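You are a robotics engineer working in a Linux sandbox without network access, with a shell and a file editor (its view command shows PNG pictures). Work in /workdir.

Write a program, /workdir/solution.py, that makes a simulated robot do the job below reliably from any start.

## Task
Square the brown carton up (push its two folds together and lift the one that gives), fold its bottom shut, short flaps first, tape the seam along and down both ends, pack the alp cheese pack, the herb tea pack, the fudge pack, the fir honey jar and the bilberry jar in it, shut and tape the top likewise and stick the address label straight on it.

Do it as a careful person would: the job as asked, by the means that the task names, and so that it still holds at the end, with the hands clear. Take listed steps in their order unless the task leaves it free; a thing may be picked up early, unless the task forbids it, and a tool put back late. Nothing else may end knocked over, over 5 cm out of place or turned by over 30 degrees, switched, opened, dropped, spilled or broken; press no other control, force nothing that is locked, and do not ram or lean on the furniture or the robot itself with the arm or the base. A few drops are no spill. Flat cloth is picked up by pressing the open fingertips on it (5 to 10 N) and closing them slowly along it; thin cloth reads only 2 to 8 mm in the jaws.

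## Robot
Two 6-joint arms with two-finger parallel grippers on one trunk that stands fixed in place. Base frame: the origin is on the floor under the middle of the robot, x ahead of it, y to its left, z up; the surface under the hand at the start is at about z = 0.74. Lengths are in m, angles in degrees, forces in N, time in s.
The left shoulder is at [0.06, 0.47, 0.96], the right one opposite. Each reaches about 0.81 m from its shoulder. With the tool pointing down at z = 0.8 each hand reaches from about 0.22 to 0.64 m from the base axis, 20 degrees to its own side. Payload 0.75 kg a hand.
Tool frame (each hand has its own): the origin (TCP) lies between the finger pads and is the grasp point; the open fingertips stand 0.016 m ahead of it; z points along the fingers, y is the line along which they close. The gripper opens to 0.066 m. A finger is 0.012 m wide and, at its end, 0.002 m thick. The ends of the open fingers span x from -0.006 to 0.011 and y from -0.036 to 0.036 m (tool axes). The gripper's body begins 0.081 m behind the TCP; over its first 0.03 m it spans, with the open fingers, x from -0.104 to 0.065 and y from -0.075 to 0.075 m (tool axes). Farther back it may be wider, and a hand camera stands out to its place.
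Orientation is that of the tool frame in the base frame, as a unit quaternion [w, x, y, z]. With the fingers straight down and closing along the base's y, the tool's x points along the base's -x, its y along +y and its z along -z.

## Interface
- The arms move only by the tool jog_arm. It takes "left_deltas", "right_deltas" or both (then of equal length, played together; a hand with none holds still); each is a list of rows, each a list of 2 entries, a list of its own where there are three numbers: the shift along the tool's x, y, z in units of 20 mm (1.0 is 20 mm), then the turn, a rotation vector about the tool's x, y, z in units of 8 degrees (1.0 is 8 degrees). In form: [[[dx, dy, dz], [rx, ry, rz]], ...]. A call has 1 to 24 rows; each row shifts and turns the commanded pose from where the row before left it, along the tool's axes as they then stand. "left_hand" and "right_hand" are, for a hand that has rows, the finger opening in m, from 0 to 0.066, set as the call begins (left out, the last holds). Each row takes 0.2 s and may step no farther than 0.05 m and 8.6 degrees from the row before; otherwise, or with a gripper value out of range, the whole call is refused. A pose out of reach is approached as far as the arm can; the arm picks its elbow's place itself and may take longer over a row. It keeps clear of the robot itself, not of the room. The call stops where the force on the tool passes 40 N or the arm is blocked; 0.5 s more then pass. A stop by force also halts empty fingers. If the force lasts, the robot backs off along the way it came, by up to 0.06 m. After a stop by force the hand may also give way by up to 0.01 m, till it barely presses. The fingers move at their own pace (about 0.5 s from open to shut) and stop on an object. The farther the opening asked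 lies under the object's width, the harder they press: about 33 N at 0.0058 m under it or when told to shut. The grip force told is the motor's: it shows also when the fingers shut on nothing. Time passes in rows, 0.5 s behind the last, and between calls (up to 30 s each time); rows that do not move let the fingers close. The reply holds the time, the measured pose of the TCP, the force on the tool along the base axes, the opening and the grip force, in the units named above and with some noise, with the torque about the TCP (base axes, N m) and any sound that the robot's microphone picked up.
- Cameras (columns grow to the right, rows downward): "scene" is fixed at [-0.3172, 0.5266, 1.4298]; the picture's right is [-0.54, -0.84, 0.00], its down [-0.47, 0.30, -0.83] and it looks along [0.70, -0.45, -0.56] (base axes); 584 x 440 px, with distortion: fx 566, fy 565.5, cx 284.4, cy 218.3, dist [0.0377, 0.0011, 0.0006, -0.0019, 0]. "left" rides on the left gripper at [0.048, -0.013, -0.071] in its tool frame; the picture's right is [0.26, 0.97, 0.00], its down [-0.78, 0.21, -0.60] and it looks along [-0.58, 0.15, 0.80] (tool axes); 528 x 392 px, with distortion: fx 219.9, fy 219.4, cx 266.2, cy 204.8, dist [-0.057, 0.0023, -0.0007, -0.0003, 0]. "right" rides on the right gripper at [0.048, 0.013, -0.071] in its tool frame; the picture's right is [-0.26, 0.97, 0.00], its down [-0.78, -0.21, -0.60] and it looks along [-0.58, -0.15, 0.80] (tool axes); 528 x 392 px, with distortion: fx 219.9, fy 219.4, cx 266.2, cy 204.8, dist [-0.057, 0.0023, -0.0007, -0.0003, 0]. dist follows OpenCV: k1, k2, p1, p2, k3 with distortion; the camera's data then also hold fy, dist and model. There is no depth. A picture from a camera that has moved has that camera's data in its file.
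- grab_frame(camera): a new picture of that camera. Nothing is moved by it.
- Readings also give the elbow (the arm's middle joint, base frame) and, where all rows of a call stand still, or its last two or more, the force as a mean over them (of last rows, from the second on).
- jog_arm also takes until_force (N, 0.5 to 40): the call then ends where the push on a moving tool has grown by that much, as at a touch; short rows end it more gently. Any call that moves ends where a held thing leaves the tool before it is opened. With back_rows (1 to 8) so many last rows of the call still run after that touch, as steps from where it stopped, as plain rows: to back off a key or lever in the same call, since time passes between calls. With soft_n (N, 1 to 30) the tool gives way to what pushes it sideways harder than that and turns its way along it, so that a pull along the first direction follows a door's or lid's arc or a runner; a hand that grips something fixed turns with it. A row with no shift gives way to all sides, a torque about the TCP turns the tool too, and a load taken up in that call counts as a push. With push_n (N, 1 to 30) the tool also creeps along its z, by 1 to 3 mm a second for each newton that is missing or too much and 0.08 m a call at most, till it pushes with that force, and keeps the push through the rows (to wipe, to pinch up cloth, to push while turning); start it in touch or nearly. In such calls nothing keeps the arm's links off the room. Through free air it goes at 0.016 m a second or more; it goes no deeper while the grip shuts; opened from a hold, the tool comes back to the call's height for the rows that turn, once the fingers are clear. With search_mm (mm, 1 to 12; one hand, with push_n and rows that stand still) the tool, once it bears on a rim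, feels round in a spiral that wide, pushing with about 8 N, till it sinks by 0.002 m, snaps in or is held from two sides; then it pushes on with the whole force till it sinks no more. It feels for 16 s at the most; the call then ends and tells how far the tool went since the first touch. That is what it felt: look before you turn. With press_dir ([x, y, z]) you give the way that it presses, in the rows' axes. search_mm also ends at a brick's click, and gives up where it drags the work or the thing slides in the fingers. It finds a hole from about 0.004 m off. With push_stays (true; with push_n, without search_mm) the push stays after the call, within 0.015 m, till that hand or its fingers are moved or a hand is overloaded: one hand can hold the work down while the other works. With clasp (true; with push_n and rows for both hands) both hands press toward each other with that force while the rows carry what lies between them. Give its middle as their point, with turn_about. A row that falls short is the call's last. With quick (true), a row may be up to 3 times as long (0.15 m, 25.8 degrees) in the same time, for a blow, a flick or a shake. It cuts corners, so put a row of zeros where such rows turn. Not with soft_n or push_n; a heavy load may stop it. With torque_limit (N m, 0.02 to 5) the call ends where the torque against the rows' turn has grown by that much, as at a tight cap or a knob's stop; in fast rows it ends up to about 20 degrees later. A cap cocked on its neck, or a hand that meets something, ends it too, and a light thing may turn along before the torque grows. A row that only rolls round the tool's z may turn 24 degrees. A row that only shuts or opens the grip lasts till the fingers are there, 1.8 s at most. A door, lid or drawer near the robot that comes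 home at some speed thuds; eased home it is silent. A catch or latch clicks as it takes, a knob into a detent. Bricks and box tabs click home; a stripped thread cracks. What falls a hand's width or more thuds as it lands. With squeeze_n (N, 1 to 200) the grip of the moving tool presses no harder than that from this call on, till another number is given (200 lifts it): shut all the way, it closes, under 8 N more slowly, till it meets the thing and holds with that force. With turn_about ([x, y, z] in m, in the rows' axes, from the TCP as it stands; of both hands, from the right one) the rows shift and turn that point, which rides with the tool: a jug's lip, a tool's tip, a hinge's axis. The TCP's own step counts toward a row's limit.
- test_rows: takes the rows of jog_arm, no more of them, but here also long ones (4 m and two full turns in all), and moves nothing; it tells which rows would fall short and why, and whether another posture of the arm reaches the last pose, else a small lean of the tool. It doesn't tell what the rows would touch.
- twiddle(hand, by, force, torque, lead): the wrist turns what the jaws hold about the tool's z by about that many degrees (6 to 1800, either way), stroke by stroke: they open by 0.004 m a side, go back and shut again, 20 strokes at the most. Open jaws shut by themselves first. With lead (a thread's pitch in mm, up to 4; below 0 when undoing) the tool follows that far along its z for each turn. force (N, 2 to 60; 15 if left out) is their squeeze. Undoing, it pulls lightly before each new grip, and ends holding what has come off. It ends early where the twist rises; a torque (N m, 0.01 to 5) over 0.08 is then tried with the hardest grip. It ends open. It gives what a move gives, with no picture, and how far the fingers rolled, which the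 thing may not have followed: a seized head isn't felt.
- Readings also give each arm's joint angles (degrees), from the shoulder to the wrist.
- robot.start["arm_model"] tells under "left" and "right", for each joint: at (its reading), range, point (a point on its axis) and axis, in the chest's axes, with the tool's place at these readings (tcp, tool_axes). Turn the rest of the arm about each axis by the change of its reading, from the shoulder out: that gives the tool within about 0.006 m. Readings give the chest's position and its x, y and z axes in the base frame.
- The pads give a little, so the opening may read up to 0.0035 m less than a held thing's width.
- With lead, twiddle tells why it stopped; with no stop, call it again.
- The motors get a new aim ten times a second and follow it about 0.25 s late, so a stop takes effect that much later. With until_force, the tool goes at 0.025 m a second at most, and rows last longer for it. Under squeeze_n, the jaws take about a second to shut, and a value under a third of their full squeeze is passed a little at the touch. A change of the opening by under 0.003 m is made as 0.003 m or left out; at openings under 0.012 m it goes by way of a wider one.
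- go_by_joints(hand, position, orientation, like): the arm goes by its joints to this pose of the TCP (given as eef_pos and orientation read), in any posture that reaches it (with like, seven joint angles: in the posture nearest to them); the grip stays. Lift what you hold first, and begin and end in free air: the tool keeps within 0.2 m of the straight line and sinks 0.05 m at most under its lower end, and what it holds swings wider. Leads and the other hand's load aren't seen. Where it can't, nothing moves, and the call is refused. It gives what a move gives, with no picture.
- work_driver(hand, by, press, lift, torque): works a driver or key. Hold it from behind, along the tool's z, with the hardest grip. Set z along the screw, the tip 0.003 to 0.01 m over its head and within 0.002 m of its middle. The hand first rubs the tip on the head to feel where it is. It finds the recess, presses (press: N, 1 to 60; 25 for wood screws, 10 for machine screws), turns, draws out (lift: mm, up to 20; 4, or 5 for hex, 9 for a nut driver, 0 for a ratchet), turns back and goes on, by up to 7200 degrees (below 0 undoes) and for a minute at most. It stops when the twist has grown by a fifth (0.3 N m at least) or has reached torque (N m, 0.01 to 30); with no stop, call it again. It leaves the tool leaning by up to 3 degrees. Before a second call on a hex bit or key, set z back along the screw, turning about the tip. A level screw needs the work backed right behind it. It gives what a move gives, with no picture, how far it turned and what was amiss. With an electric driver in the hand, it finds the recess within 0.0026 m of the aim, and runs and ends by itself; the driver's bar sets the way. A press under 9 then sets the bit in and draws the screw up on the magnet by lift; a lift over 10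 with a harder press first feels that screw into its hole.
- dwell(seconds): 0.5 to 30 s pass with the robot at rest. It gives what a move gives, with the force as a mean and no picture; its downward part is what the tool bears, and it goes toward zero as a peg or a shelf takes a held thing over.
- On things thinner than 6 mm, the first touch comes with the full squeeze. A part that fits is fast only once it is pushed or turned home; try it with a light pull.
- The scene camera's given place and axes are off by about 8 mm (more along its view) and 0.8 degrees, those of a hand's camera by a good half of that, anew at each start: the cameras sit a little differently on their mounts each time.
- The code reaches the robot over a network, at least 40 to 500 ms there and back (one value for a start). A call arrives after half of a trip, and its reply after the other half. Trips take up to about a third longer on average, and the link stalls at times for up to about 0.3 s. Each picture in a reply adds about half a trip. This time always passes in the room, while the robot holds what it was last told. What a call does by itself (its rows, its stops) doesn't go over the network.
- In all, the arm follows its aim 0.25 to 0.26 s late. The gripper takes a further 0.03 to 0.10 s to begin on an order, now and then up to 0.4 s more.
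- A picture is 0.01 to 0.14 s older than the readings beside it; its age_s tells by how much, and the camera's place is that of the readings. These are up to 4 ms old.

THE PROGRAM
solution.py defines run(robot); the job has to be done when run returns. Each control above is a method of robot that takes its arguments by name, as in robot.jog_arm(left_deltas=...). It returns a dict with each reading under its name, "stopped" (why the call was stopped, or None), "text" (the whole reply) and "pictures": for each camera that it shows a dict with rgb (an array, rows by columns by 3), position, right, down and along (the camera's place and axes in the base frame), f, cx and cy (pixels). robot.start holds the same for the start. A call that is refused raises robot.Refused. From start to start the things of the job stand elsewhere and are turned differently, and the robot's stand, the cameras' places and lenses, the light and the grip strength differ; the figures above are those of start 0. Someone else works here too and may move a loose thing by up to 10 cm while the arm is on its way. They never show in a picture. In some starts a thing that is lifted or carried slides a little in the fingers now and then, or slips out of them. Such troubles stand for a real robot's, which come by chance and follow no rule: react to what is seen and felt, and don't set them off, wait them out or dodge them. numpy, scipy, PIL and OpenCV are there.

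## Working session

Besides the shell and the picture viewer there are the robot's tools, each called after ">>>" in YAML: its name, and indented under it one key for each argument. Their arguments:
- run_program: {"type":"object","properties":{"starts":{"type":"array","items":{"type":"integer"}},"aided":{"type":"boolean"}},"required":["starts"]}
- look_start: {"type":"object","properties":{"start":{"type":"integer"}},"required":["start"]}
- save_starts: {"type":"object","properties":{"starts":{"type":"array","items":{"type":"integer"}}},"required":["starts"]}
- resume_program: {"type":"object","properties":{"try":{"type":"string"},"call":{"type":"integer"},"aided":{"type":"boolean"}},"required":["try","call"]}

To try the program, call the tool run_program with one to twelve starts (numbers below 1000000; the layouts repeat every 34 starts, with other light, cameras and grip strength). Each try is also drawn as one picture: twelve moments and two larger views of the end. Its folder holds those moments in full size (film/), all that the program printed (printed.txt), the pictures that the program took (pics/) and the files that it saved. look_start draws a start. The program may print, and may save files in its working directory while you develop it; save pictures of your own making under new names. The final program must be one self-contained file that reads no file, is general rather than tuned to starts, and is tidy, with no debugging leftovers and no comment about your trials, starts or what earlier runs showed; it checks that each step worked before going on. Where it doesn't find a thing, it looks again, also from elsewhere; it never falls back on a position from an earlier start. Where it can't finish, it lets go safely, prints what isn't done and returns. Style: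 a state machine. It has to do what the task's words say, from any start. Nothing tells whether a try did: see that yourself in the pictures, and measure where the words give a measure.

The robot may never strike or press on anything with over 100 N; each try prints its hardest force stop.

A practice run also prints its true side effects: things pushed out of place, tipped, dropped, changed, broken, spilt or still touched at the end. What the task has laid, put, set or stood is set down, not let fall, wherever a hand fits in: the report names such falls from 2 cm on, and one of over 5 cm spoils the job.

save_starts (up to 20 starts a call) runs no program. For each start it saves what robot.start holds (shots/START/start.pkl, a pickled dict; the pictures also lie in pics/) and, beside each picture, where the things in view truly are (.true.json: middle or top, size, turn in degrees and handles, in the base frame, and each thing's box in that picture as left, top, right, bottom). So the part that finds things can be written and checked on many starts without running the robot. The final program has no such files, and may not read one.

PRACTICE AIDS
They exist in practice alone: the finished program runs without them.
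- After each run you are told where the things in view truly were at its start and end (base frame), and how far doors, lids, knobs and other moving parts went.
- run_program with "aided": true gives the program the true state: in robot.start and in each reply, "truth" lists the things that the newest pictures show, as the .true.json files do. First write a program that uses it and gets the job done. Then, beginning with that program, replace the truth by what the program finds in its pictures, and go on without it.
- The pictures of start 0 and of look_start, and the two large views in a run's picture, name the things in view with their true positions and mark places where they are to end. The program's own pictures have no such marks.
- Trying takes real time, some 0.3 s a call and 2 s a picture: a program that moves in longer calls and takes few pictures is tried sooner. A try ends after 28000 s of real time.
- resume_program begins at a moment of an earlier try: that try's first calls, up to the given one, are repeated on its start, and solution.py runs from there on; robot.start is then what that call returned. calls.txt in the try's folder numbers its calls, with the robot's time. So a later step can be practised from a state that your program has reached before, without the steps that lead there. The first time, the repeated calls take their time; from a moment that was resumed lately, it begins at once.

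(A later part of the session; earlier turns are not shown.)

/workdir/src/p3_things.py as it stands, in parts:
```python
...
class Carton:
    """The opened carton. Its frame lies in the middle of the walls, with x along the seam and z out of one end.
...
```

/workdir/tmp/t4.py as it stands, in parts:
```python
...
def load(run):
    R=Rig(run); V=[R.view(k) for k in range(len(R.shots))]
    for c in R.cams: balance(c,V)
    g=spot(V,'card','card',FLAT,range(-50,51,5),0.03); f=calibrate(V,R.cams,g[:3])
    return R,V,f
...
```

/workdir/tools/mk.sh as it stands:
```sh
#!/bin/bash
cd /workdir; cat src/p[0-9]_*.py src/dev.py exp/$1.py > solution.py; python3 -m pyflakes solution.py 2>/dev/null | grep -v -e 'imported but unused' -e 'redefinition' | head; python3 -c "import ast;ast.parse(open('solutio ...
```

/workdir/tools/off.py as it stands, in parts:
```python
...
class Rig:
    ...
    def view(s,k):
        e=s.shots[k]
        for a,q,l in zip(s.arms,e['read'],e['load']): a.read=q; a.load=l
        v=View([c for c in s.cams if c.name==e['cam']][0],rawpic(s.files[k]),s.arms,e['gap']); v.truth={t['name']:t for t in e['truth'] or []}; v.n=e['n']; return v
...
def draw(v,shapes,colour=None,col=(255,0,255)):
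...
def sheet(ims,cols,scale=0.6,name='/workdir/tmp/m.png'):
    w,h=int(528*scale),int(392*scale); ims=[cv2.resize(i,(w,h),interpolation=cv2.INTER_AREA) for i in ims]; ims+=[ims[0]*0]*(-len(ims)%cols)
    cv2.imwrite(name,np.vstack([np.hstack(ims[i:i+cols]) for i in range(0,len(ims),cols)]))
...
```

```bash
cd /workdir; cat src/p6_shut.py src/p9_job.py src/dev.py; cat tools/off.py tools/log.sh tools/calls.py; ls exp tmp
```

```text
# ---------------------------------------------------------------- shutting and taping

END = HALF_LENGTH + BOARD / 2
TOP = HINGES[1] + BOARD
ROLLER, ROLLER_RADIUS = vec(0, 0, 0.029), 0.0115
GUN_DROOP = 46              # the gun turns in the jaws by its own weight, till its handle meets the palm
GUN_BALLS = vec((0, 0, 0.014, 0.016), (0, 0, 0.044, 0.016), (-0.03, 0.015, 0.029, 0.033), (-0.065, 0.03, 0.029, 0.033),
                *[(*(ROLL + 0.025 * heading(a))[:2], 0.029, 0.037) for a in (0, 90, 180, 270)])


def fingertip_on(point, normal, axes):
    """The pose in which the shut fingertips just touch a board whose middle plane passes through a point."""
    return at_tip(point + (BOARD / 2 + np.abs(normal @ axes[:, :2]) @ (0.006, 0.002)) * normal, axes)


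def gun_in_hand(droop=GUN_DROOP, shift=(0, 0, 0)):
    grip = np.linalg.inv(on_table(0, 0, 0)) @ gun_grip((0, 0, 0))
    return pose(vec(0.002, 0, 0.006) + shift, spin(Y, -droop)) @ np.linalg.inv(grip)


def roller_at(carton, along, up, tilt):
    """The gun's frame with its roller over the seam, up above the carton's top, and its handle tilted ahead."""
    return carton.frame @ pose((along, 0, TOP + up), spin(Y, tilt) @ np.column_stack([-Z, -X, Y])) @ pose(-ROLLER)


class Shut(SetUp):
    """The steps that fold the flaps at the carton's upper end and tape them down."""

    packed = False
    held = None             # the tape gun's frame in that of the right hand

    def inspect(self, shift=0.012, flaps=6):
        self.find_carton(self.look_round(self.carton.frame[:3, 3] + 0.04 * Z), shift, 400 * shift, 4, flaps)

    def flap_way(self, arm, flap, stages, alongs, leans, lean_out=0):
        """The easiest way for a shut hand over a flap, as a function of the flap's angle and the radius it is pushed at."""
        carton = self.carton

        def hand(angle, radius, along, lean, swing, roll):
            point = carton.on_flap(flap, angle, radius, along)
            axes = leaning(lean, azimuth(arm.shoulder - carton.frame[:3, 3]) + swing) @ spin(Z, roll)
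            axes = spin(np.cross(Z, carton.outward(flap)), lean_out * np.interp(angle, (60, 130), (1, 0))) @ axes
            return fingertip_on(point, carton.normal(flap, angle), axes)

        def way(*option):
            poses = [hand(*stage, *option) for stage in stages]
            return [shifted(poses[0], 0.04 * Z + 0.015 * carton.outward(flap))] + poses

        others = [block for k, block in enumerate(carton.panel_blocks[:8]) if k != 4 + flap]
        option = self.choose(arm, way, itertools.product(alongs, leans, (-45, -20, 0, 20, 45), range(0, 360, 45)),
                             self.blocks(carton=False) + others, lambda along, lean, *_: 4 * abs(along) + lean / 100, gap=0)
        say(arm.name, flap, option)
        return lambda angle, radius: hand(angle, radius, *option)

    def push_flaps(self, hands, stages, hold):
        """Pushes two facing flaps in at once, so that the pushes cancel, and holds them while their creases set."""
        flaps = {arm: flap for (arm, flap) in hands}
        starts = {arm: shifted(hand(*stages[0]), 0.015 * self.carton.outward(flap)) for (arm, flap), hand in hands.items()}
        self.approach(starts, {arm: 0 for arm in flaps}, {arm: 0.04 * Z for arm in flaps}, self.confirm_carton)
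        self.body.move({arm: [hand(*stage) for stage in stages[1:]] for (arm, _), hand in hands.items()}, step=0.01, rest=hold)
        say('held', true_box(), [((a.where - a.target)[:3, 3] * 1000).round() for a in self.arms])
        back = [stage for stage in stages[-2::-1] if stage[0] > 0.45 * stages[-1][0]]
        self.body.move({arm: [hand(*stage) for stage in back] for (arm, _), hand in hands.items()}, step=0.015, rest=0)
        self.body.move({arm: shifted(arm.target, 0.05 * Z) for arm in flaps})

    def fold_short_flaps(self):
        self.inspect(0.025)
        for deepest, hold in ((130, 30), (133, 80), (None, 0)) if self.packed else ((134, 25), (148, 40), (None, 0)):
            angles = self.carton.upper[::2]
            if min(angles) > (85 if deepest else 82):
                return
            if deepest is None:
                raise Trouble("the short flaps don't stay down")
            stages = [(angle, np.interp(angle, (90, 115), (0.06, 0.042))) for angle in np.linspace(min(angles) - 4, deepest, 10)]
            hands = {(arm, flap): self.flap_way(arm, flap, stages[::3], (0, -0.03, 0.03), (8, 18, 28, 38))
                     for arm, flap in ((self.left, 0), (self.right, 2))}
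            self.push_flaps(hands, stages, hold)
            self.carton.upper[::2], self.carton.shear = 88, 90
            self.inspect(flaps=(8, 5, 8, 5))

    def fold_long_flaps(self):
        self.inspect()
        if min(self.carton.upper[1::2]) > 48:
            return
        stages = [(angle, np.interp(angle, (-40, 0), (0.085, 0.06))) for angle in np.linspace(min(self.carton.upper[1::2]) - 4, 91, 10)]
        hands = {(arm, flap): self.flap_way(arm, flap, stages[::3], alongs, (20, 30, 40))
                 for arm, flap, alongs in ((self.left, 3, (0.035, 0.05)), (self.right, 1, (-0.02, -0.035)))}
        self.push_flaps(hands, stages, 30)
        self.carton.upper[:] = 90, 62, 90, 62
        self.inspect(flaps=(1, 8, 1, 8))
        if min(self.carton.upper[1::2]) < 48:
            raise Trouble("the long flaps don't stay down")


# ---------------------------------------------------------------- the state machine

class Job(Shut):
    STATES = ["survey", "make_room", "square", "true_up", "stand_up", "fold_short_flaps", "fold_long_flaps"]

    def __init__(self, robot):
        super().__init__(robot)
        self.state = self.STATES[0]

    def step(self):
        following = getattr(self, self.state)()
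        self.state = following or (self.STATES + ["done"])[self.STATES.index(self.state) + 1]

# ================================================================ development wrapper
import pickle, time, traceback, io, os
np.set_printoptions(precision=3, suppress=True, linewidth=200)
class Tap:
    def __init__(s, robot):
        s.robot, s.start, s.Refused, s.n, s.truth, s.shots, s.last, s.fresh = robot, robot.start, robot.Refused, 0, {}, [], robot.start, []
        s.keep(robot.start)
    def keep(s, r):
        if 'truth' in r: s.fresh = r['truth']
        for t in r.get('truth') or []: s.truth[t['name']] = dict(t, n=s.n)
        if 'left_eef_pos' in r: s.last = r
    def __getattr__(s, name):
        f = getattr(s.robot, name)
        def call(**k):
            r = f(**k); s.n += 1; s.keep(r)
            if 'left_eef_pos' in r: LOG.append(dict(n=s.n, t=r['time'], truth=r.get('truth'), stopped=r['stopped'], heard=r.get('heard'), text=r['text'][:600] if any('reach' in x for x in r) else '', **{h: dict(pos=r[h+'_eef_pos'], quat=r[h+'_orientation'], q=r[h+'_joint angles'], F=r[h+'_contact_force'], gap=r[h+'_finger_gap'], aim=a.aim.copy(), off=a.offsets.copy(), push=a.push.copy()) for h, a in zip(('left','right'), BODY[0].arms)}))
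            if r.get('heard') and VERBOSE: print('      heard', s.n, r['heard'])
            if name == 'grab_frame':
                b = BODY[0]
                s.shots.append(dict(n=s.n, cam=k['camera'], truth=r.get('truth'), read=[a.read.copy() for a in b.arms], gap=[b.opening(a) for a in b.arms], load=[a.load for a in b.arms], offsets=[a.offsets.copy() for a in b.arms]))
            return r
        return call
class Dump(pickle.Pickler):
    def persistent_id(s, o):
        if isinstance(o, Tap): return 'tap'
        if isinstance(o, type) and globals().get(o.__name__) is o and o.__module__ == Tap.__module__: return o.__name__
class Load(pickle.Unpickler):
    def persistent_load(s, name): return TAP[0] if name == 'tap' else globals()[name]
TAP, BODY, LOG, VERBOSE = [], [], [], False
_init = Body.__init__
def _body(s, robot): BODY[:] = [s]; _init(s, robot)
Body.__init__ = _body
def run(robot):
    TAP[:] = [Tap(robot)]; t0 = time.time()
    try: main(TAP[0])
    except Exception as e: print('EXC', repr(e)[:300], [(f.name, f.lineno) for f in traceback.extract_tb(e.__traceback__)][2:])
    pickle.dump(TAP[0].shots, open('shots.pkl', 'wb')); pickle.dump(LOG, open('log.pkl', 'wb')); print(f'calls {TAP[0].n} real {time.time()-t0:.0f}s cpu {time.process_time():.0f}s'); print(' ' * 6000)

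def say(*a): print(f'[{TAP[0].n} {BODY[0].reply["time"]:.0f}s]',' '.join(' '.join(map(str,a)).split()).replace('[ ','[').replace('. ',' ').replace('.]',']'))
def wall(): return ([t['now'] for t in TAP[0].fresh if t['name'] in('brown carton left wall','brown carton right wall')]+[None])[0]
def true_box():
    T={t['name'][13:]:t for t in TAP[0].fresh or [] if t['name'].startswith('brown carton')}
    V={'back bottom flap':(-.056,0,.08675),'front bottom flap':(-.056,0,-.08675),'back top flap':(.056,0,.08675),'front top flap':(.056,0,-.08675),
       'left bottom flap':(-.052,.12175,0),'right bottom flap':(-.052,-.12175,0),'left top flap':(.052,.12175,0),'right top flap':(.052,-.12175,0)}
    a=[(V[k],T[k]['pivot']) for k in V if k in T]
    if len(a)<3: return 'unseen'
    m=np.array([x[0] for x in a]); w=np.array([x[1] for x in a]); R=Rotation.align_vectors(w-w.mean(0),m-m.mean(0))[0].as_matrix(); c=w.mean(0)-R@m.mean(0)
    ax=[t['axis'] for k,t in T.items() if k[:4] in('back','fron') and 'flap' in k]
    return f"{c} az {wrap(azimuth(vec(*ax[0]))-90,180)+90 if ax else 0:.0f} up {R[2,0]:.2f} "+' '.join(f"{k[0]}{k.split()[1][0].upper()}{t['now']:.0f}" for k,t in sorted(T.items()) if 'now' in t and abs(t['now'])>1.5)
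_found=Carton.found
def found(s,views,*a):
    c,r=_found(s,views,*a); say('  box',c.frame[:3,3],f'az {wrap(azimuth(c.frame[:3,0])-90,180)+90:.0f} sh {c.shear:.0f}',c.upper.round(),f'sup {r.support:.2f}','| true',true_box())
    FITS.append(dict(n=TAP[0].n,k=len(views),frame=c.frame,shear=c.shear,upper=c.upper.copy(),lower=c.lower,before=(s.frame,s.shear,s.upper.copy()),args=a)); return c,r
Carton.found=found; FITS=[]
_find=Thing.find
def find(s,views,*a):
    ok=_find(s,views,*a); t=TAP[0].truth.get(s.name if 'gun' not in s.name else 'red tape gun')
    if len(views)<10 or not ok: say('  thing',s.name,ok and s.place,ok and np.round(s.last,2),t and (t['centre'],t.get('yaw')))
    return ok
Thing.find=find
def drive(robot,resume=None,until='done',state=None):
    if resume:
        robot.n=resume[1]; job=Load(open(f'/workdir/runs/{resume[0]}/snap_{resume[1]}.pkl','rb')).load(); BODY[:]=[job.body]
        if state: job.state=state
    else: job=Job(robot)
    try:
        while job.state not in(until,'done'):
            Dump(open(f'snap_{robot.n}.pkl','wb')).dump(job); say(job.state); job.step()
        Dump(open(f'snap_{robot.n}.pkl','wb')).dump(job); say('end')
    finally:
        pickle.dump(dict(fits=FITS,offsets=[a.offsets for a in job.arms],cams=[(c.correction,c.table_colour) for c in job.cameras.values()]),open('extra.pkl','wb'))
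    return job
"""offline access to a run's pictures"""
import sys,glob,json,pickle,time,os
exec(''.join(open(f).read() for f in sorted(glob.glob('/workdir/src/p[0-9]_*.py'))))
np.set_printoptions(precision=3,suppress=True,linewidth=220)
def rawpic(f):
    d=json.load(open(f[:-4]+'.json')); d['rgb']=cv2.imread(f)[...,::-1].copy(); return d
class Rig:
    def __init__(s,run):
        s.dir=f'/workdir/runs/{run}'; s.shots=pickle.load(open(s.dir+'/shots.pkl','rb'))
        files=sorted((f for f in glob.glob(s.dir+'/pics/*.png') if not os.path.basename(f).startswith('000_')),key=lambda f:int(os.path.basename(f).split('_')[0]))
        s.files=files[len(files)-len(s.shots):]
        s.arms=[Arm('left'),Arm('right')]; s.cams=[Camera('left',s.arms[0]),Camera('right',s.arms[1]),Camera('scene')]
        s.truth={t['name']:t for e in s.shots for t in e['truth'] or []}
    def view(s,k):
        e=s.shots[k]
        for a,q,l in zip(s.arms,e['read'],e['load']): a.read=q; a.load=l
        v=View([c for c in s.cams if c.name==e['cam']][0],rawpic(s.files[k]),s.arms,e['gap']); v.truth={t['name']:t for t in e['truth'] or []}; v.n=e['n']; return v
def flat_true(T):
    c=T['brown carton']; a=c['yaw']+90; return np.r_[(vec(*c['centre'])-0.085*heading(a+90))[:2],a]
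def draw(v,shapes,colour=None,col=(255,0,255)):
    im=v.rgb[...,::-1].copy()
    if colour: im=(im*(0.35+0.65*v.likeness(colour)[...,None])).astype(np.uint8)
    im[(v.open==0)&(np.indices(v.open.shape).sum(0)%4==0)]=(160,60,0)
    for sh in shapes:
        f,p,w=rim_marks(sh,0.006); loc=placed(np.linalg.inv(v.frame()),sh); P=np.einsum('nk,nkj->nj',p,loc[f]); u=v.pixels(P)
        ok=(P[:,2]>0.02)&(first_hit(loc,v.rays(u))>P[:,2]-0.006)
        for x,y in u[ok]:
            if 0<=x<im.shape[1]-1 and 0<=y<im.shape[0]-1: cv2.circle(im,(int(round(x*8)),int(round(y*8))),7,col,-1,cv2.LINE_AA,3)
    return im
def sheet(ims,cols,scale=0.6,name='/workdir/tmp/m.png'):
    w,h=int(528*scale),int(392*scale); ims=[cv2.resize(i,(w,h),interpolation=cv2.INTER_AREA) for i in ims]; ims+=[ims[0]*0]*(-len(ims)%cols)
    cv2.imwrite(name,np.vstack([np.hstack(ims[i:i+cols]) for i in range(0,len(ims),cols)]))
def survey(st):
    cal=pickle.load(open('/workdir/tmp/cal.pkl','rb'))[st]; r=Rig(f'044_start{st}')
    for a,o in zip(r.arms,cal[0]): a.offsets=o
    for c,(k,t) in zip(r.cams,cal[1]): c.correction,c.table_colour=k,t
    r.V=[r.view(k) for k in range(len(r.shots))]; r.flat=cal[2]; r.fix=on_table(*cal[2])@np.linalg.inv(on_table(*flat_true(r.truth))); return r
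def crop(v,shapes,centre,size=0.2,out=380,colour=None):
    loc=within(v.frame(),centre); u=v.pixels(loc); k=out/(2*size*v.focus[0]/np.linalg.norm(loc)); M=np.array([[k,0,out/2-k*u[0]],[0,k,out/2-k*u[1]]])
    im=v.rgb[...,::-1]
    if colour: im=(im*(0.35+0.65*v.likeness(colour)[...,None])).astype(np.uint8)
    im=cv2.warpAffine(np.ascontiguousarray(im),M,(out,out),flags=cv2.INTER_CUBIC)
    for sh in shapes:
        f,p,w=rim_marks(sh,size/35); L=placed(np.linalg.inv(v.frame()),sh); P=np.einsum('nk,nkj->nj',p,L[f]); q=v.pixels(P)
        ok=(P[:,2]>0.02)&(first_hit(L,v.rays(q))>P[:,2]-0.004)
        for x,y in np.clip(q[ok]*k+M[:,2],-99,9999): cv2.circle(im,(int(x*8),int(y*8)),7,(255,255,0),-1,cv2.LINE_AA,3)
    return im
def tiles(ims,cols,name='/workdir/tmp/m.png'):
    ims=list(ims)+[ims[0]*0]*(-len(ims)%cols); cv2.imwrite(name,np.vstack([np.hstack(ims[i:i+cols]) for i in range(0,len(ims),cols)]))
def nearest(V,p,n):
    def cost(v):
        loc=within(v.frame(),p); return np.linalg.norm(loc)/v.focus[0]*220+9*(v.sample(v.open,v.pixels(loc)[None])[0]<.9 or loc[2]<0)+0.2*np.linalg.norm(loc[:2])/np.linalg.norm(loc)
    return sorted(V,key=cost)[:n]
import types
def fake(st,cls):
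    sys.path.insert(0,'/workdir/tools'); import layouts as LY
    T=LY.layout(st); c=cls(types.SimpleNamespace(start=pickle.load(open(f'/workdir/shots/{st}/start.pkl','rb'))))
    o,_,_,a=LY.carton(T); c.flat=np.r_[o,a]; c.loose=[]; c.missing=[]
    for g in c.goods+[c.gun,c.label]:
        t=T.get(g.name if g is not c.gun else 'red tape gun')
        if not t: c.missing.append(g.name); continue
        F=on_table(*t['centre'][:2],t['yaw']+90*(g is c.label))
        if g is c.gun: F=F@pose((0.141,-0.051,0))
        g.place=np.r_[F[:2,3],wrap(azimuth(F[:3,0]))]; c.loose.append(g)
    foot=T['leaflet']['centre'][0]-0.115 if 'leaflet' in T else 0.66
    c.edge=foot-0.42; c.fixed=[Block.spanning((0,-0.36,-0.1),(0.2,0.36,0.31),pose((foot-0.01,0,TABLE),spin(Y,22)))]
    for a in c.arms: a.aim=RESTING.copy()
    return c
class _Load(pickle.Unpickler):
    def persistent_load(s,name): return None if name=='tap' else globals()[name]
def snap(run,n): return _Load(open(f'/workdir/runs/{run}/snap_{n}.pkl','rb')).load()
def say(*a): print(' '.join(' '.join(map(str,a)).split()).replace('[ ','[').replace('. ',' ').replace('.]',']'))
#!/bin/bash
# usage: log.sh [run-number] [tail lines]
cd /workdir; n=${1:-$(ls runs | tail -1 | cut -c1-3)}; [ "$n" = "-" ] && n=$(ls runs | tail -1 | cut -c1-3)
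for d in runs/${n}_*; do echo "## $d"; grep -v '^\s*$' $d/printed.txt | tail -${2:-40} | cut -c1-${3:-230}; done
"""calls.py RUN FROM TO [truth names...]: tips, lag, forces per call"""
exec(open('/workdir/tools/off.py').read())
L=pickle.load(open(f'/workdir/runs/{sys.argv[1]}/log.pkl','rb')); A={'left':Arm('left'),'right':Arm('right')}; hs=os.environ.get('H','left right').split()
for e in L:
    if int(sys.argv[2])<=e['n']<=int(sys.argv[3]):
        o=f"{e['n']}"
        for h in hs:
            a=A[h]; d=e[h]; w,x,y,z=d['quat']; a.read=a.joints(pose(d['pos'],Rotation.from_quat([x,y,z,w]).as_matrix()))[0]; a.offsets=d['off']; a.aim=d['aim']
            o+=f" |{(a.tip*1000).round()} e{((a.where-a.target)[:3,3]*1000).round()} F{np.round(d['F'])}"+(f" g{d['gap']}" if 0<d['gap']<0.064 else '')
        for k in sys.argv[4:]:
            for t in e['truth'] or []:
                if t['name'].endswith(k): o+=f" {k[:6]}:"+(f"{t['now']}" if 'now' in t else f"{t.get('centre',t.get('top'))},{t.get('yaw')},{t.get('tilt')}")
        print(' '.join((o+f" {e['stopped'] or ''}"[:50]+f" {e['heard'] or ''} {e['text']}").split()).replace('[ ','[').replace('. ',' ').replace('.]',']').replace('-0 ','0 '))
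exp:
d1.py
e1.py
e10.py
e11.py
e11b.py
e12.py
e13.py
e14.py
e15.py
e16.py
e17.py
e18.py
e19.py
e2.py
e20.py
e21.py
e22.py
e23.py
e24.py
e25.py
e3.py
e4.py
e5.py
e6.py
e7.py
e8.py
e9.py
e9b.py
e9c.py
e9d.py
j.py
q1.py
r.py
s1.py
tapelib.py

tmp:
a.py
a.txt
b.py
b.txt
c.py
cal.pkl
camerr.pkl
design.py
g.py
hand.py
lab.py
lay.py
m.png
m2.png
ort.py
poses.pkl
reach.py
reach2.py
shots.pkl
t.py
t1.py
t2.py
t3.py
t4.py
t5.py
t6.py
t7.py
t8.py
```

```bash
cd /workdir; bash tools/mk.sh j; python -c "import solution"; cat exp/r.py; cat exp/tapelib.py | head -150
```

```text
def main(robot): drive(robot,('046_start19',37),until='stand_up')
class T:
    def __init__(s,b,top=0.941):
        s.b=b; b.gsign=-1; b.pic('scene','right'); c,B=box_true(b); s.t=unit(B[:,1]*A(1,1,0)); s.c=A(c[0],c[1],top); s.l=np.cross(Z,s.t)
        r=gun_rel(b); s.rel=(A(r[0][0],0.033,r[0][2]),r[1]); b.at['right']=s.rel[0]; s.cor=np.zeros(3)
    def at(s,a,z,g,lat=0): return tool_for(s.rel,s.c+a*s.t+z*Z+lat*s.l+s.cor,gun_pose(s.t,g))
    def st(s,tag):
        b=s.b; g=gun_true(b); r=gun_rel(b); cc,BB=box_true(b); d=g[0]-cc
        print(tag,'n',b.n,'s,lat,z',A(d@BB[:,1],d@BB[:,2],g[0][2]-s.c[2]).round(3),'g',np.degrees(np.arcsin(-g[1][:,0]@s.t)).round(),'rel',r[0].round(3),'F',(b.force('right')@np.column_stack([s.t,s.l,Z])).round(0),'box',cc.round(3),BB[:,0].round(2),b.now('back bottom flap'),b.now('front bottom flap'),b.r['stopped'] or '',*[f'{k}:{v}' for k,v in b.r.items() if 'sound' in k or 'hear' in k])
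```

>>> run_program:
  starts: [4,8,19]
  aided: true

```text
start 4: the program ran to its end; ended at 270 s after 159 calls; force stops 1, the hardest at 40 N; side effects: none; picture: runs/056_start4/film.png
truly, at the start (base frame, m): brown carton middle [0.271, 0.074, 0.742], turned -78.0 degrees; alp cheese pack middle [0.249, 0.256, 0.761], turned 179.0 degrees; brown carton inside top [0.222, 0.064, 0.828], turned -78.0 degrees; herb tea pack middle [0.317, 0.451, 0.762], turned -71.0 degrees; fudge pack middle [0.364, 0.299, 0.756], turned -11.0 degrees; fir honey jar middle [0.474, 0.462, 0.764], turned -168.0 degrees; bilberry jar middle [0.515, 0.333, 0.764], turned -174.0 degrees; address label middle [0.265, -0.484, 0.815], turned -121.0 degrees; brown carton back top flap middle [0.402, -0.072, 0.752], turned to 0.0 degrees (shut 90.0, open 0.0); brown carton back wall middle [0.305, -0.092, 0.752], turned to 178.0 degrees (shut 90.0, open 0.0); brown carton front top flap middle [0.368, 0.095, 0.742], turned to 0.0 degrees (shut 90.0, open 0.0); brown carton left top flap middle [0.357, 0.128, 0.749], turned to 0.0 degrees (shut 90.0, open 0.0); brown carton left wall middle [0.264, 0.109, 0.749], turned to 2.0 degrees (shut 90.0, open 0.0); brown carton back bottom flap middle [0.209, -0.112, 0.752], turned to 0.0 degrees (shut 90.0, open 0.0); brown carton left bottom flap middle [0.171, 0.089, 0.749], turned to 0.0 degrees (shut 90.0, open 0.0); leaflet middle [0.702, 0.076, 0.873], turned -95.0 degrees
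truly, at the end (base frame, m): brown carton middle [0.314, -0.123, 0.881], turned -30.0 degrees; alp cheese pack middle [0.249, 0.256, 0.761], turned 179.0 degrees; herb tea pack middle [0.317, 0.451, 0.762], turned -71.0 degrees; fudge pack middle [0.364, 0.299, 0.756], turned -11.0 degrees; fir honey jar middle [0.474, 0.462, 0.764], turned -168.0 degrees; address label middle [0.265, -0.484, 0.815], turned -121.0 degrees; brown carton front bottom flap middle [0.315, -0.122, 0.98], turned to 1.5 degrees (shut 90.0, open 0.0); brown carton back bottom flap middle [0.405, 0.024, 0.98], turned to 1.4 degrees (shut 90.0, open 0.0); brown carton back wall middle [0.406, 0.025, 0.881], turned to 92.2 degrees (shut 90.0, open 0.0); brown carton right bottom flap middle [0.429, -0.087, 0.936], turned to 85.7 degrees (shut 90.0, open 0.0); brown carton left bottom flap middle [0.291, -0.011, 0.937], turned to 84.7 degrees (shut 90.0, open 0.0); brown carton left wall middle [0.254, 0.012, 0.881], turned to 87.8 degrees (shut 90.0, open 0.0); brown carton front top flap middle [0.315, -0.122, 0.783], turned to 0.7 degrees (shut 90.0, open 0.0); brown carton back top flap middle [0.406, 0.024, 0.783], turned to 0.6 degrees (shut 90.0, open 0.0); brown carton left top flap middle [0.254, 0.012, 0.787], turned to -0.0 degrees (shut 90.0, open 0.0); red tape gun middle [0.465, -0.32, 0.769], turned 3.0 degrees
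truly, parts that move: brown carton back top flap turns from 90 (shut) to 0 (open) degrees: 0 at the start, 0 to 1.4 on the way, 0.6 at the end; brown carton back wall turns from 90 (shut) to 0 (open) degrees: 178 at the start, 45 to 178 on the way, 92.2 at the end; brown carton front top flap turns from 90 (shut) to 0 (open) degrees: 0 at the start, 0 to 0.8 on the way, 0.7 at the end; brown carton left top flap turns from 90 (shut) to 0 (open) degrees: 0 at the start, 0 to 0 on the way, -0 at the end; brown carton left wall turns from 90 (shut) to 0 (open) degrees: 2 at the start, 2 to 135 on the way, 87.8 at the end; brown carton back bottom flap turns from 90 (shut) to 0 (open) degrees: 0 at the start, -2.5 to 3 on the way, 1.4 at the end; brown carton left bottom flap turns from 90 (shut) to 0 (open) degrees: 0 at the start, 0 to 139.7 on the way, 84.7 at the end; brown carton front bottom flap turns from 90 (shut) to 0 (open) degrees: 0 at the start, -0.1 to 1.5 on the way, 1.5 at the end

start 8: the program ran to its end; ended at 123 s after 79 calls; force stops 0; side effects: none; picture: runs/056_start8/film.png
truly, at the start (base frame, m): brown carton middle [0.307, -0.055, 0.742], turned -59.0 degrees; alp cheese pack middle [0.343, 0.34, 0.761], turned 3.0 degrees; brown carton inside top [0.265, -0.081, 0.828], turned -59.0 degrees; herb tea pack middle [0.582, 0.154, 0.762], turned -50.0 degrees; fudge pack middle [0.334, 0.189, 0.756], turned 69.0 degrees; fir honey jar middle [0.227, 0.194, 0.764], turned -135.0 degrees; bilberry jar middle [0.426, 0.223, 0.764], turned -172.0 degrees; address label middle [0.289, -0.568, 0.815], turned -72.0 degrees; brown carton back wall middle [0.395, -0.201, 0.752], turned to 178.0 degrees (shut 90.0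, open 0.0); brown carton back top flap middle [0.479, -0.15, 0.752], turned to 0.0 degrees (shut 90.0, open 0.0); brown carton back bottom flap middle [0.31, -0.252, 0.752], turned to 0.0 degrees (shut 90.0, open 0.0); red tape gun middle [0.469, -0.379, 0.769], turned 10.0 degrees; brown carton left top flap middle [0.371, 0.024, 0.749], turned to 0.0 degrees (shut 90.0, open 0.0); brown carton front top flap middle [0.392, -0.004, 0.742], turned to 0.0 degrees (shut 90.0, open 0.0); brown carton left wall middle [0.289, -0.025, 0.749], turned to 2.0 degrees (shut 90.0, open 0.0); brown carton front bottom flap middle [0.222, -0.106, 0.742], turned to 0.0 degrees (shut 90.0, open 0.0)
truly, at the end (base frame, m): brown carton middle [0.36, -0.085, 0.742], turned -83.0 degrees; alp cheese pack middle [0.343, 0.34, 0.761], turned 3.0 degrees; brown carton inside top [0.311, -0.091, 0.828], turned -83.0 degrees; herb tea pack middle [0.582, 0.154, 0.762], turned -50.0 degrees; fudge pack middle [0.334, 0.189, 0.756], turned 69.0 degrees; fir honey jar middle [0.227, 0.194, 0.764], turned -135.0 degrees; bilberry jar middle [0.426, 0.223, 0.764], turned -172.0 degrees; address label middle [0.289, -0.568, 0.815], turned -72.0 degrees; brown carton left wall middle [0.356, -0.05, 0.749], turned to 2.0 degrees (shut 90.0, open 0.0); brown carton back wall middle [0.381, -0.253, 0.752], turned to 178.0 degrees (shut 90.0, open 0.0); red tape gun middle [0.469, -0.442, 0.769], turned -14.0 degrees; brown carton back top flap middle [0.48, -0.241, 0.752], turned to 0.0 degrees (shut 90.0, open 0.0); brown carton left top flap middle [0.45, -0.038, 0.749], turned to 0.0 degrees (shut 90.0, open 0.0); brown carton left bottom flap middle [0.262, -0.062, 0.749], turned to 0.0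 degrees (shut 90.0, open 0.0); brown carton back bottom flap middle [0.283, -0.265, 0.752], turned to 0.0 degrees (shut 90.0, open 0.0); brown carton front top flap middle [0.458, -0.072, 0.742], turned to 0.0 degrees (shut 90.0, open 0.0)
truly, parts that move: brown carton back wall turns from 90 (shut) to 0 (open) degrees: 178 at the start, 178 to 178 on the way, 178 at the end; brown carton back top flap turns from 90 (shut) to 0 (open) degrees: 0 at the start, 0 to 0 on the way, 0 at the end; brown carton back bottom flap turns from 90 (shut) to 0 (open) degrees: 0 at the start, 0 to 0 on the way, 0 at the end; brown carton left top flap turns from 90 (shut) to 0 (open) degrees: 0 at the start, 0 to 0 on the way, 0 at the end; brown carton front top flap turns from 90 (shut) to 0 (open) degrees: 0 at the start, 0 to 0 on the way, 0 at the end; brown carton left wall turns from 90 (shut) to 0 (open) degrees: 2 at the start, 2 to 2 on the way, 2 at the end; brown carton front bottom flap turns from 90 (shut) to 0 (open) degrees: 0 at the start, 0 to 0 on the way, 0 at the end; brown carton left bottom flap turns from 90 (shut) to 0 (open) degrees: 0 at the start, 0 to 0 on the way, 0 at the end

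start 19: the program ran to its end; ended at 185 s after 120 calls; force stops 0; side effects: none; picture: runs/056_start19/film.png
truly, at the start (base frame, m): brown carton middle [0.454, 0.193, 0.742], turned -85.0 degrees; alp cheese pack middle [0.413, 0.384, 0.761], turned 50.0 degrees; brown carton inside top [0.404, 0.189, 0.828], turned -85.0 degrees; herb tea pack middle [0.594, 0.365, 0.762], turned -34.0 degrees; fudge pack middle [0.616, 0.505, 0.756], turned 20.0 degrees; fir honey jar middle [0.458, 0.491, 0.764], turned 47.0 degrees; bilberry jar middle [0.714, 0.472, 0.764], turned -84.0 degrees; address label middle [0.527, -0.366, 0.815], turned -110.0 degrees; brown carton back bottom flap middle [0.37, 0.015, 0.752], turned to 0.0 degrees (shut 90.0, open 0.0); brown carton front bottom flap middle [0.355, 0.185, 0.742], turned to 0.0 degrees (shut 90.0, open 0.0); brown carton back wall middle [0.468, 0.023, 0.752], turned to 178.0 degrees (shut 90.0, open 0.0); brown carton left bottom flap middle [0.356, 0.22, 0.749], turned to 0.0 degrees (shut 90.0, open 0.0); brown carton left wall middle [0.451, 0.228, 0.749], turned to 2.0 degrees (shut 90.0, open 0.0); brown carton back top flap middle [0.567, 0.032, 0.752], turned to 0.0 degrees (shut 90.0, open 0.0); brown carton front top flap middle [0.552, 0.201, 0.742], turned to 0.0 degrees (shut 90.0, open 0.0); brown carton left top flap middle [0.546, 0.236, 0.749], turned to 0.0 degrees (shut 90.0, open 0.0)
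truly, at the end (base frame, m): brown carton middle [0.46, 0.029, 0.742], turned -86.0 degrees; alp cheese pack middle [0.413, 0.384, 0.761], turned 50.0 degrees; herb tea pack middle [0.594, 0.365, 0.762], turned -34.0 degrees; fudge pack middle [0.616, 0.505, 0.756], turned 20.0 degrees; fir honey jar middle [0.458, 0.491, 0.764], turned 47.0 degrees; bilberry jar middle [0.714, 0.472, 0.764], turned -84.0 degrees; address label middle [0.527, -0.366, 0.815], turned -110.0 degrees; brown carton back bottom flap middle [0.361, 0.025, 0.915], turned to 0.4 degrees (shut 90.0, open 0.0); brown carton back wall middle [0.46, 0.031, 0.915], turned to 89.3 degrees (shut 90.0, open 0.0); brown carton left bottom flap middle [0.358, 0.146, 0.829], turned to 0.0 degrees (shut 90.0, open 0.0); brown carton left wall middle [0.452, 0.152, 0.829], turned to 90.7 degrees (shut 90.0, open 0.0); brown carton right bottom flap middle [0.373, -0.097, 0.829], turned to -0.1 degrees (shut 90.0, open 0.0); brown carton back top flap middle [0.559, 0.038, 0.915], turned to 0.0 degrees (shut 90.0, open 0.0); brown carton right wall middle [0.468, -0.091, 0.829], turned to 90.7 degrees (shut 90.0, open 0.0); brown carton left top flap middle [0.547, 0.158, 0.829], turned to 0.0 degrees (shut 90.0, open 0.0); brown carton right top flap middle [0.563, -0.085, 0.829], turned to -0.1 degrees (shut 90.0, open 0.0)
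truly, parts that move: brown carton back bottom flap turns from 90 (shut) to 0 (open) degrees: 0 at the start, 0 to 0.5 on the way, 0.4 at the end; brown carton front bottom flap turns from 90 (shut) to 0 (open) degrees: 0 at the start, 0 to 0 on the way, 0 at the end; brown carton back wall turns from 90 (shut) to 0 (open) degrees: 178 at the start, 45 to 178 on the way, 89.3 at the end; brown carton left bottom flap turns from 90 (shut) to 0 (open) degrees: 0 at the start, 0 to 0 on the way, 0 at the end; brown carton left wall turns from 90 (shut) to 0 (open) degrees: 2 at the start, 2 to 135 on the way, 90.7 at the end; brown carton back top flap turns from 90 (shut) to 0 (open) degrees: 0 at the start, 0 to 0 on the way, 0 at the end; brown carton front top flap turns from 90 (shut) to 0 (open) degrees: 0 at the start, 0 to 0 on the way, 0 at the end; brown carton left top flap turns from 90 (shut) to 0 (open) degrees: 0 at the start, 0 to 0 on the way, 0 at the end
```

```bash
cd /workdir; bash tools/log.sh - 60 220
```

```text
## runs/056_start19
[0 0s] survey
[37 55s] make_room
[41 69s] confirm carton [-0.001 -0.002] 0.84 161
[53 82s] flat [0.466 0.095 5.927] 0.73
[53 82s] square
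[57 84s] flat [0.466 0.095 5.937] 0.74
[57 84s] dict_values([(0.025, 35, -20, 0), (-0.018, 0, -20, 0)])
[61 89s] confirm carton [-0.001 -0.002] 0.71 322
[65 94s] table [0 0 -0.001] [0 0 0.003]
[71 104s] lag -0.0292 2.0
[83 134s] true_up
[87 136s] box [0.345 0.155 0.828] az 90 sh 91 [-0 0 0 0] sup 0.12 | true [0.462 0.081 0.715] az 94 up -0.00 bW178 lW2
[87 136s] box [0.348 0.155 0.828] az 91 sh 91 [0 0 0 -0] sup 0.10 | true [0.462 0.081 0.715] az 94 up -0.00 bW178 lW2
[87 136s] flat [0.47 0.069 4.701] 0.87
[87 136s] square
[91 139s] flat [0.47 0.069 4.807] 0.89
[91 139s] dict_values([(0, 26, -20, 180), (0, 0, -20, 0)])
[95 142s] confirm carton [-0.002 -0.002] 0.8 208
[99 147s] table [0 0 -0.001] [0 0 -0.001]
[105 156s] lag 0.0022 29.1
[116 182s] true_up
[120 184s] box [0.396 0.028 0.828] az 94 sh 90 [0 -0 -0 0] sup 0.37 | true [0.46 0.031 0.829] az 93 up -0.00 bW89 lW91 rW91
[120 184s] box [0.397 0.029 0.828] az 94 sh 91 [0 -0 -0 0] sup 0.39 | true [0.46 0.031 0.829] az 93 up -0.00 bW89 lW91 rW91
[120 184s] flat [0.556 -0.044 2.227] 0.2
[120 184s] box [0.471 0.03 0.771] az 142 sh 20 [0 -0 0 0] sup 0.06 | true [0.46 0.031 0.829] az 93 up -0.00 bW89 lW91 rW91
[120 184s] box [0.471 0.03 0.771] az 142 sh 19 [0 -0 0 -0] sup 0.05 | true [0.46 0.031 0.829] az 93 up -0.00 bW89 lW91 rW91
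[120 184s] box [0.469 0.045 0.807] az 135 sh 49 [-0 0 -0 -0] sup 0.07 | true [0.46 0.031 0.829] az 93 up -0.00 bW89 lW91 rW91
[120 184s] box [0.47 0.046 0.807] az 136 sh 49 [0 0 0 -0] sup 0.08 | true [0.46 0.031 0.829] az 93 up -0.00 bW89 lW91 rW91
[120 184s] box [0.442 0.057 0.824] az 46 sh 71 [-0 -0 0 0] sup 0.05 | true [0.46 0.031 0.829] az 93 up -0.00 bW89 lW91 rW91
[120 184s] box [0.443 0.058 0.823] az 46 sh 70 [-0 -0 0 0] sup 0.05 | true [0.46 0.031 0.829] az 93 up -0.00 bW89 lW91 rW91
EXC Trouble('the carton was not found') [('drive', 1666), ('step', 1596), ('true_up', 1425), ('find_lying', 1129)]
calls 120 real 226s cpu 16s
## runs/056_start4
[0 0s] survey
[37 54s] make_room
[41 70s] confirm carton [-0 -0.001] 0.44 161
[52 85s] flat [0.353 -0.05 2.891] 0.88
[52 85s] square
[56 87s] flat [0.353 -0.05 2.887] 0.84
[56 87s] dict_values([(0, 26, 0, 180), (0, 0, 0, 0)])
[61 94s] confirm carton [-0.001 -0.002] 0.78 227
[65 99s] table [0 0 0.002] [0 0 0.001]
[71 108s] lag -0.0002 30.7
[82 134s] true_up
[86 137s] box [0.382 -0.03 0.828] az 93 sh 91 [-0 0 0 -0] sup 0.52 | true [0.342 -0.035 0.829] az 93 up 0.00 bW90 lW90 rW90
[86 137s] box [0.383 -0.03 0.828] az 93 sh 91 [-0 0 0 -0] sup 0.53 | true [0.342 -0.035 0.829] az 93 up 0.00 bW90 lW90 rW90
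[86 137s] flat [0.39 -0.012 45.623] 0.09
[86 137s] box [0.355 0.051 0.769] az 83 sh 19 [0 0 0 0] sup 0.14 | true [0.342 -0.035 0.829] az 93 up 0.00 bW90 lW90 rW90
[86 137s] box [0.356 0.052 0.77 ] az 82 sh 19 [0 0 0 0] sup 0.15 | true [0.342 -0.035 0.829] az 93 up 0.00 bW90 lW90 rW90
[86 137s] box [0.376 0.028 0.809] az 78 sh 51 [-0 -0 -0 -0] sup 0.06 | true [0.342 -0.035 0.829] az 93 up 0.00 bW90 lW90 rW90
[86 137s] box [0.372 0.026 0.811] az 78 sh 52 [-0 -0 -0 -0] sup 0.07 | true [0.342 -0.035 0.829] az 93 up 0.00 bW90 lW90 rW90
[86 137s] box [0.349 -0.018 0.827] az 92 sh 78 [0 0 0 0] sup 0.46 | true [0.342 -0.035 0.829] az 93 up 0.00 bW90 lW90 rW90
[86 137s] box [0.347 -0.018 0.827] az 93 sh 80 [1 -0 0 1] sup 0.53 | true [0.342 -0.035 0.829] az 93 up 0.00 bW90 lW90 rW90
[91 144s] confirm carton [0.001 0.001] 0.46 264
[101 167s] box [0.346 -0.029 0.828] az 93 sh 93 [-0 0 -0 0] sup 0.75 | true [0.34 -0.031 0.828] az 93 up -0.00 bW87 lW93 rW93
[101 167s] box [0.344 -0.03 0.828] az 93 sh 93 [-0 0 -0 0] sup 0.76 | true [0.34 -0.031 0.828] az 93 up -0.00 bW87 lW93 rW93
[101 167s] stand_up
[107 179s] confirm carton [-0 -0.002] 0.5 274
[115 198s] fold_short_flaps
[119 202s] box [0.345 -0.06 0.882] az 145 sh 87 [1 0 1 1] sup 0.72 | true [0.336 -0.061 0.881] az 145 up -1.00 bW93 lW87 rW87
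[119 202s] left 0 (0, 8, -20, 270)
[119 202s] right 2 (0, 8, -45, 270)
[123 208s] confirm carton [-0.002 0 ] 0.75 307
[126 221s] held [0.337 -0.063 0.881] az 143 up -1.00 bW92 lB131 lW88 rB126 rW88 [array([2., 1., 2]), array([-7., 5., -0])]
[133 230s] box [0.344 -0.061 0.882] az 144 sh 88 [79 1 86 -0] sup 0.74 | true [0.337 -0.064 0.881] az 144 up -1.00 bW92 lB77 lW88 rB74 rW88
[133 230s] left 0 (0, 8, -45, 315)
[133 230s] right 2 (-0.03, 18, -45, 270)
[138 238s] confirm carton [0 0] 0.55 192
[142 252s] held [0.336 -0.061 0.881] az 144 up -1.00 bW93 lB140 lW87 rB142 rW87 [array([3., -0., -0]), array([-1., 4., 0])]
[149 261s] box [0.343 -0.059 0.882] az 143 sh 88 [87 0 88 0] sup 0.74 | true [0.337 -0.062 0.881] az 143 up -1.00 bW92 lB85 lW88 rB86
[149 261s] fold_long_flaps
[153 262s] box [0.344 -0.059 0.882] az 143 sh 88 [87 0 89 0] sup 0.76 | true [0.337 -0.062 0.881] az 143 up -1.00 bW92 lB85 lW88 rB86
[153 262s] left 3 (0.035, 20, 45, 0)
[153 262s] right 1 (-0.02, 20, -45, 225)
[157 266s] confirm carton [-0.002 -0 ] 0.82 289
EXC Trouble('a pose was out of reach') [('drive', 1666), ('step', 1596), ('fold_long_flaps', 1579), ('push_flaps', 1551), ('move', 405), ('play', 373), ('send', 388)]
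calls 159 real 343s cpu 21s
## runs/056_start8
[0 0s] survey
[36 52s] make_room
[39 72s] thing tape gun [0.621 -0.406 9.687] [0.76 0.6 ] ([0.469, -0.379, 0.769], 10.0)
[43 75s] confirm tape gun [0 0] 0.6 348
[51 87s] thing tape gun [0.6 -0.528 -13.685] [0.71 0.64] ([0.469, -0.442, 0.769], -14.0)
[55 93s] confirm carton [-0.002 0 ] 0.75 179
[67 110s] flat [0.366 -0.171 7.104] 0.95
[67 110s] square
[71 112s] flat [0.366 -0.171 7.122] 0.95
[71 112s] dict_values([(0, 35, -20, 180), (0.018, 0, 0, 0)])
[75 117s] confirm carton [0.001 0.001] 0.9 281
[79 122s] table [0 0 0.006] [0 0 0.001]
EXC Trouble('a finger came down on the carton') [('drive', 1666), ('step', 1596), ('square', 1398)]
calls 79 real 152s cpu 20s
```

```bash
cd /workdir; python tools/calls.py 056_start19 61 73 "left wall"; python tools/calls.py 056_start8 74 80; python tools/calls.py 056_start4 156 159
cat > tmp/a.py <<'E'
exec(open('/workdir/tools/off.py').read())
def rig(run):
    r=Rig(run); ex=pickle.load(open(r.dir+'/extra.pkl','rb'))
    for a,o in zip(r.arms,ex['offsets']): a.offsets=o
    for c,(k,t) in zip(r.cams,ex['cams']): c.correction,c.table_colour=k,t
    r.fits=ex['fits']; return r
ims=[]
for run,n in ('056_start19',120),('056_start4',86):
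    r=rig(run); f=[f for f in r.fits if f['n']==n][0]
    V=[r.view(k) for k,e in enumerate(r.shots) if n-3<e['n']<=n]
    c=Carton(f['frame'],f['shear'],f['upper'],f['lower'])
    ims+=[draw(v,[c.shape],'card') for v in V]
sheet(ims,3,0.9)
E
python tmp/a.py
```

```text
62 |[468 311 743] e[0 0 -0] F[2 0 1] |[469 -86 754] e[3 1 2] F[-5 -4 2] left w:2.0
63 |[467 311 739] e[-1 -1 0] F[-8 3 6] |[470 -84 752] e[4 3 4] F[-2 -2 2] left w:2.0
64 |[467 311 739] e[-1 -1 4] F[-12 6 13] |[470 -84 752] e[4 3 4] F[-1 -1 1] left w:2.0
65 |[467 311 740] e[-1 -1 0] F[2 0 -0] |[470 -84 752] e[3 2 0] F[6 4 -2] left w:2.0
66 |[468 311 740] e[-1 -1 0] F[4 0 -2] |[469 -84 761] e[2 3 0] F[3 2 -3] left w:2.0
67 |[470 294 743] e[1 -9 4] F[-4 1 1] |[463 -67 768] e[-3 12 7] F[-5 -4 1] left w:2.0
68 |[470 285 742] e[0 -10 3] F[-5 3 3] |[461 -54 778] e[-4 17 7] F[1 1 0] left w:2.0
69 |[468 278 742] e[-1 -18 3] F[-4 2 2] |[457 -45 781] e[-8 25 10] F[0 -2 -1] left w:2.0
70 |[469 278 742] e[-1 -17 3] F[-2 0 1] |[456 -43 802] e[-8 22 3] F[-1 -1 -3] left w:2.0
71 |[470 281 741] e[0 -14 1] F[-2 0 2] |[454 -35 840] e[-9 14 -3] F[-1 -1 -2] left w:2.0
72 |[472 286 742] e[2 -9 2] F[-2 0 2] |[456 -20 868] e[-6 9 -6] F[-1 0 -2] left w:2.0
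73 |[471 288 747] e[1 -6 0] F[-4 0 -0] |[458 0 895] e[-3 4 -6] F[-1 -1 -1] left w:2.0
76 |[342 42 746] e[2 0 3] F[-2 3 2] |[407 -349 751] e[0 -1 -0] F[0 0 1]
77 |[342 42 746] e[2 -1 3] F[-2 4 2] |[406 -349 749] e[0 -1 2] F[-2 -3 8]
78 |[342 41 746] e[2 -1 3] F[-3 3 3] |[406 -349 749] e[0 -1 6] F[-6 -4 19]
79 |[341 44 745] e[1 2 -1] F[-1 0 -1] |[406 -349 750] e[0 -1 0] F[1 0 -1]
158 |[384 55 1002] e[1 2 2] F[3 -4 2] |[293 -161 1001] e[1 1 2] F[1 1 2]
159 |[407 57 1003] e[75 73 64] F[1 1 -1] |[334 -140 1000] e[-10 -47 59] F[3 2 3] stopped in row 9 (left hand): the force on the to time: 270.0 left_eef_pos: [0.3966, 0.054, 1.0188] left_orientation: [0.135, 0.731, 0.658, 0.118] left_contact_force: [1.2, 0.6, -0.7] left_moment: [-0.1, -0.1, -0.11] left_finger_gap: 0.0 left_finger_force: 0.1 left_joint angles: [56.8, 26.6, 0.0, 62.7, -16.1, 77.7, -37.6] left_elbow: [0.163, 0.313, 1.2021] right_eef_pos: [0.3288, -0.1399, 1.0156] right_orientation: [0.172, -0.41, 0.892, -0.079] right_contact_force: [2.9, 2.2, 3.2] right_moment: [0.59, -0.13, 0.05] right_finger_gap: 0.0 right_finger_force: 25.7 right_joint angles: [59.5, 5.5, 0.0, 94.5, -19.9, 69.8, 15.4] right_elbow: [0.1048,
```

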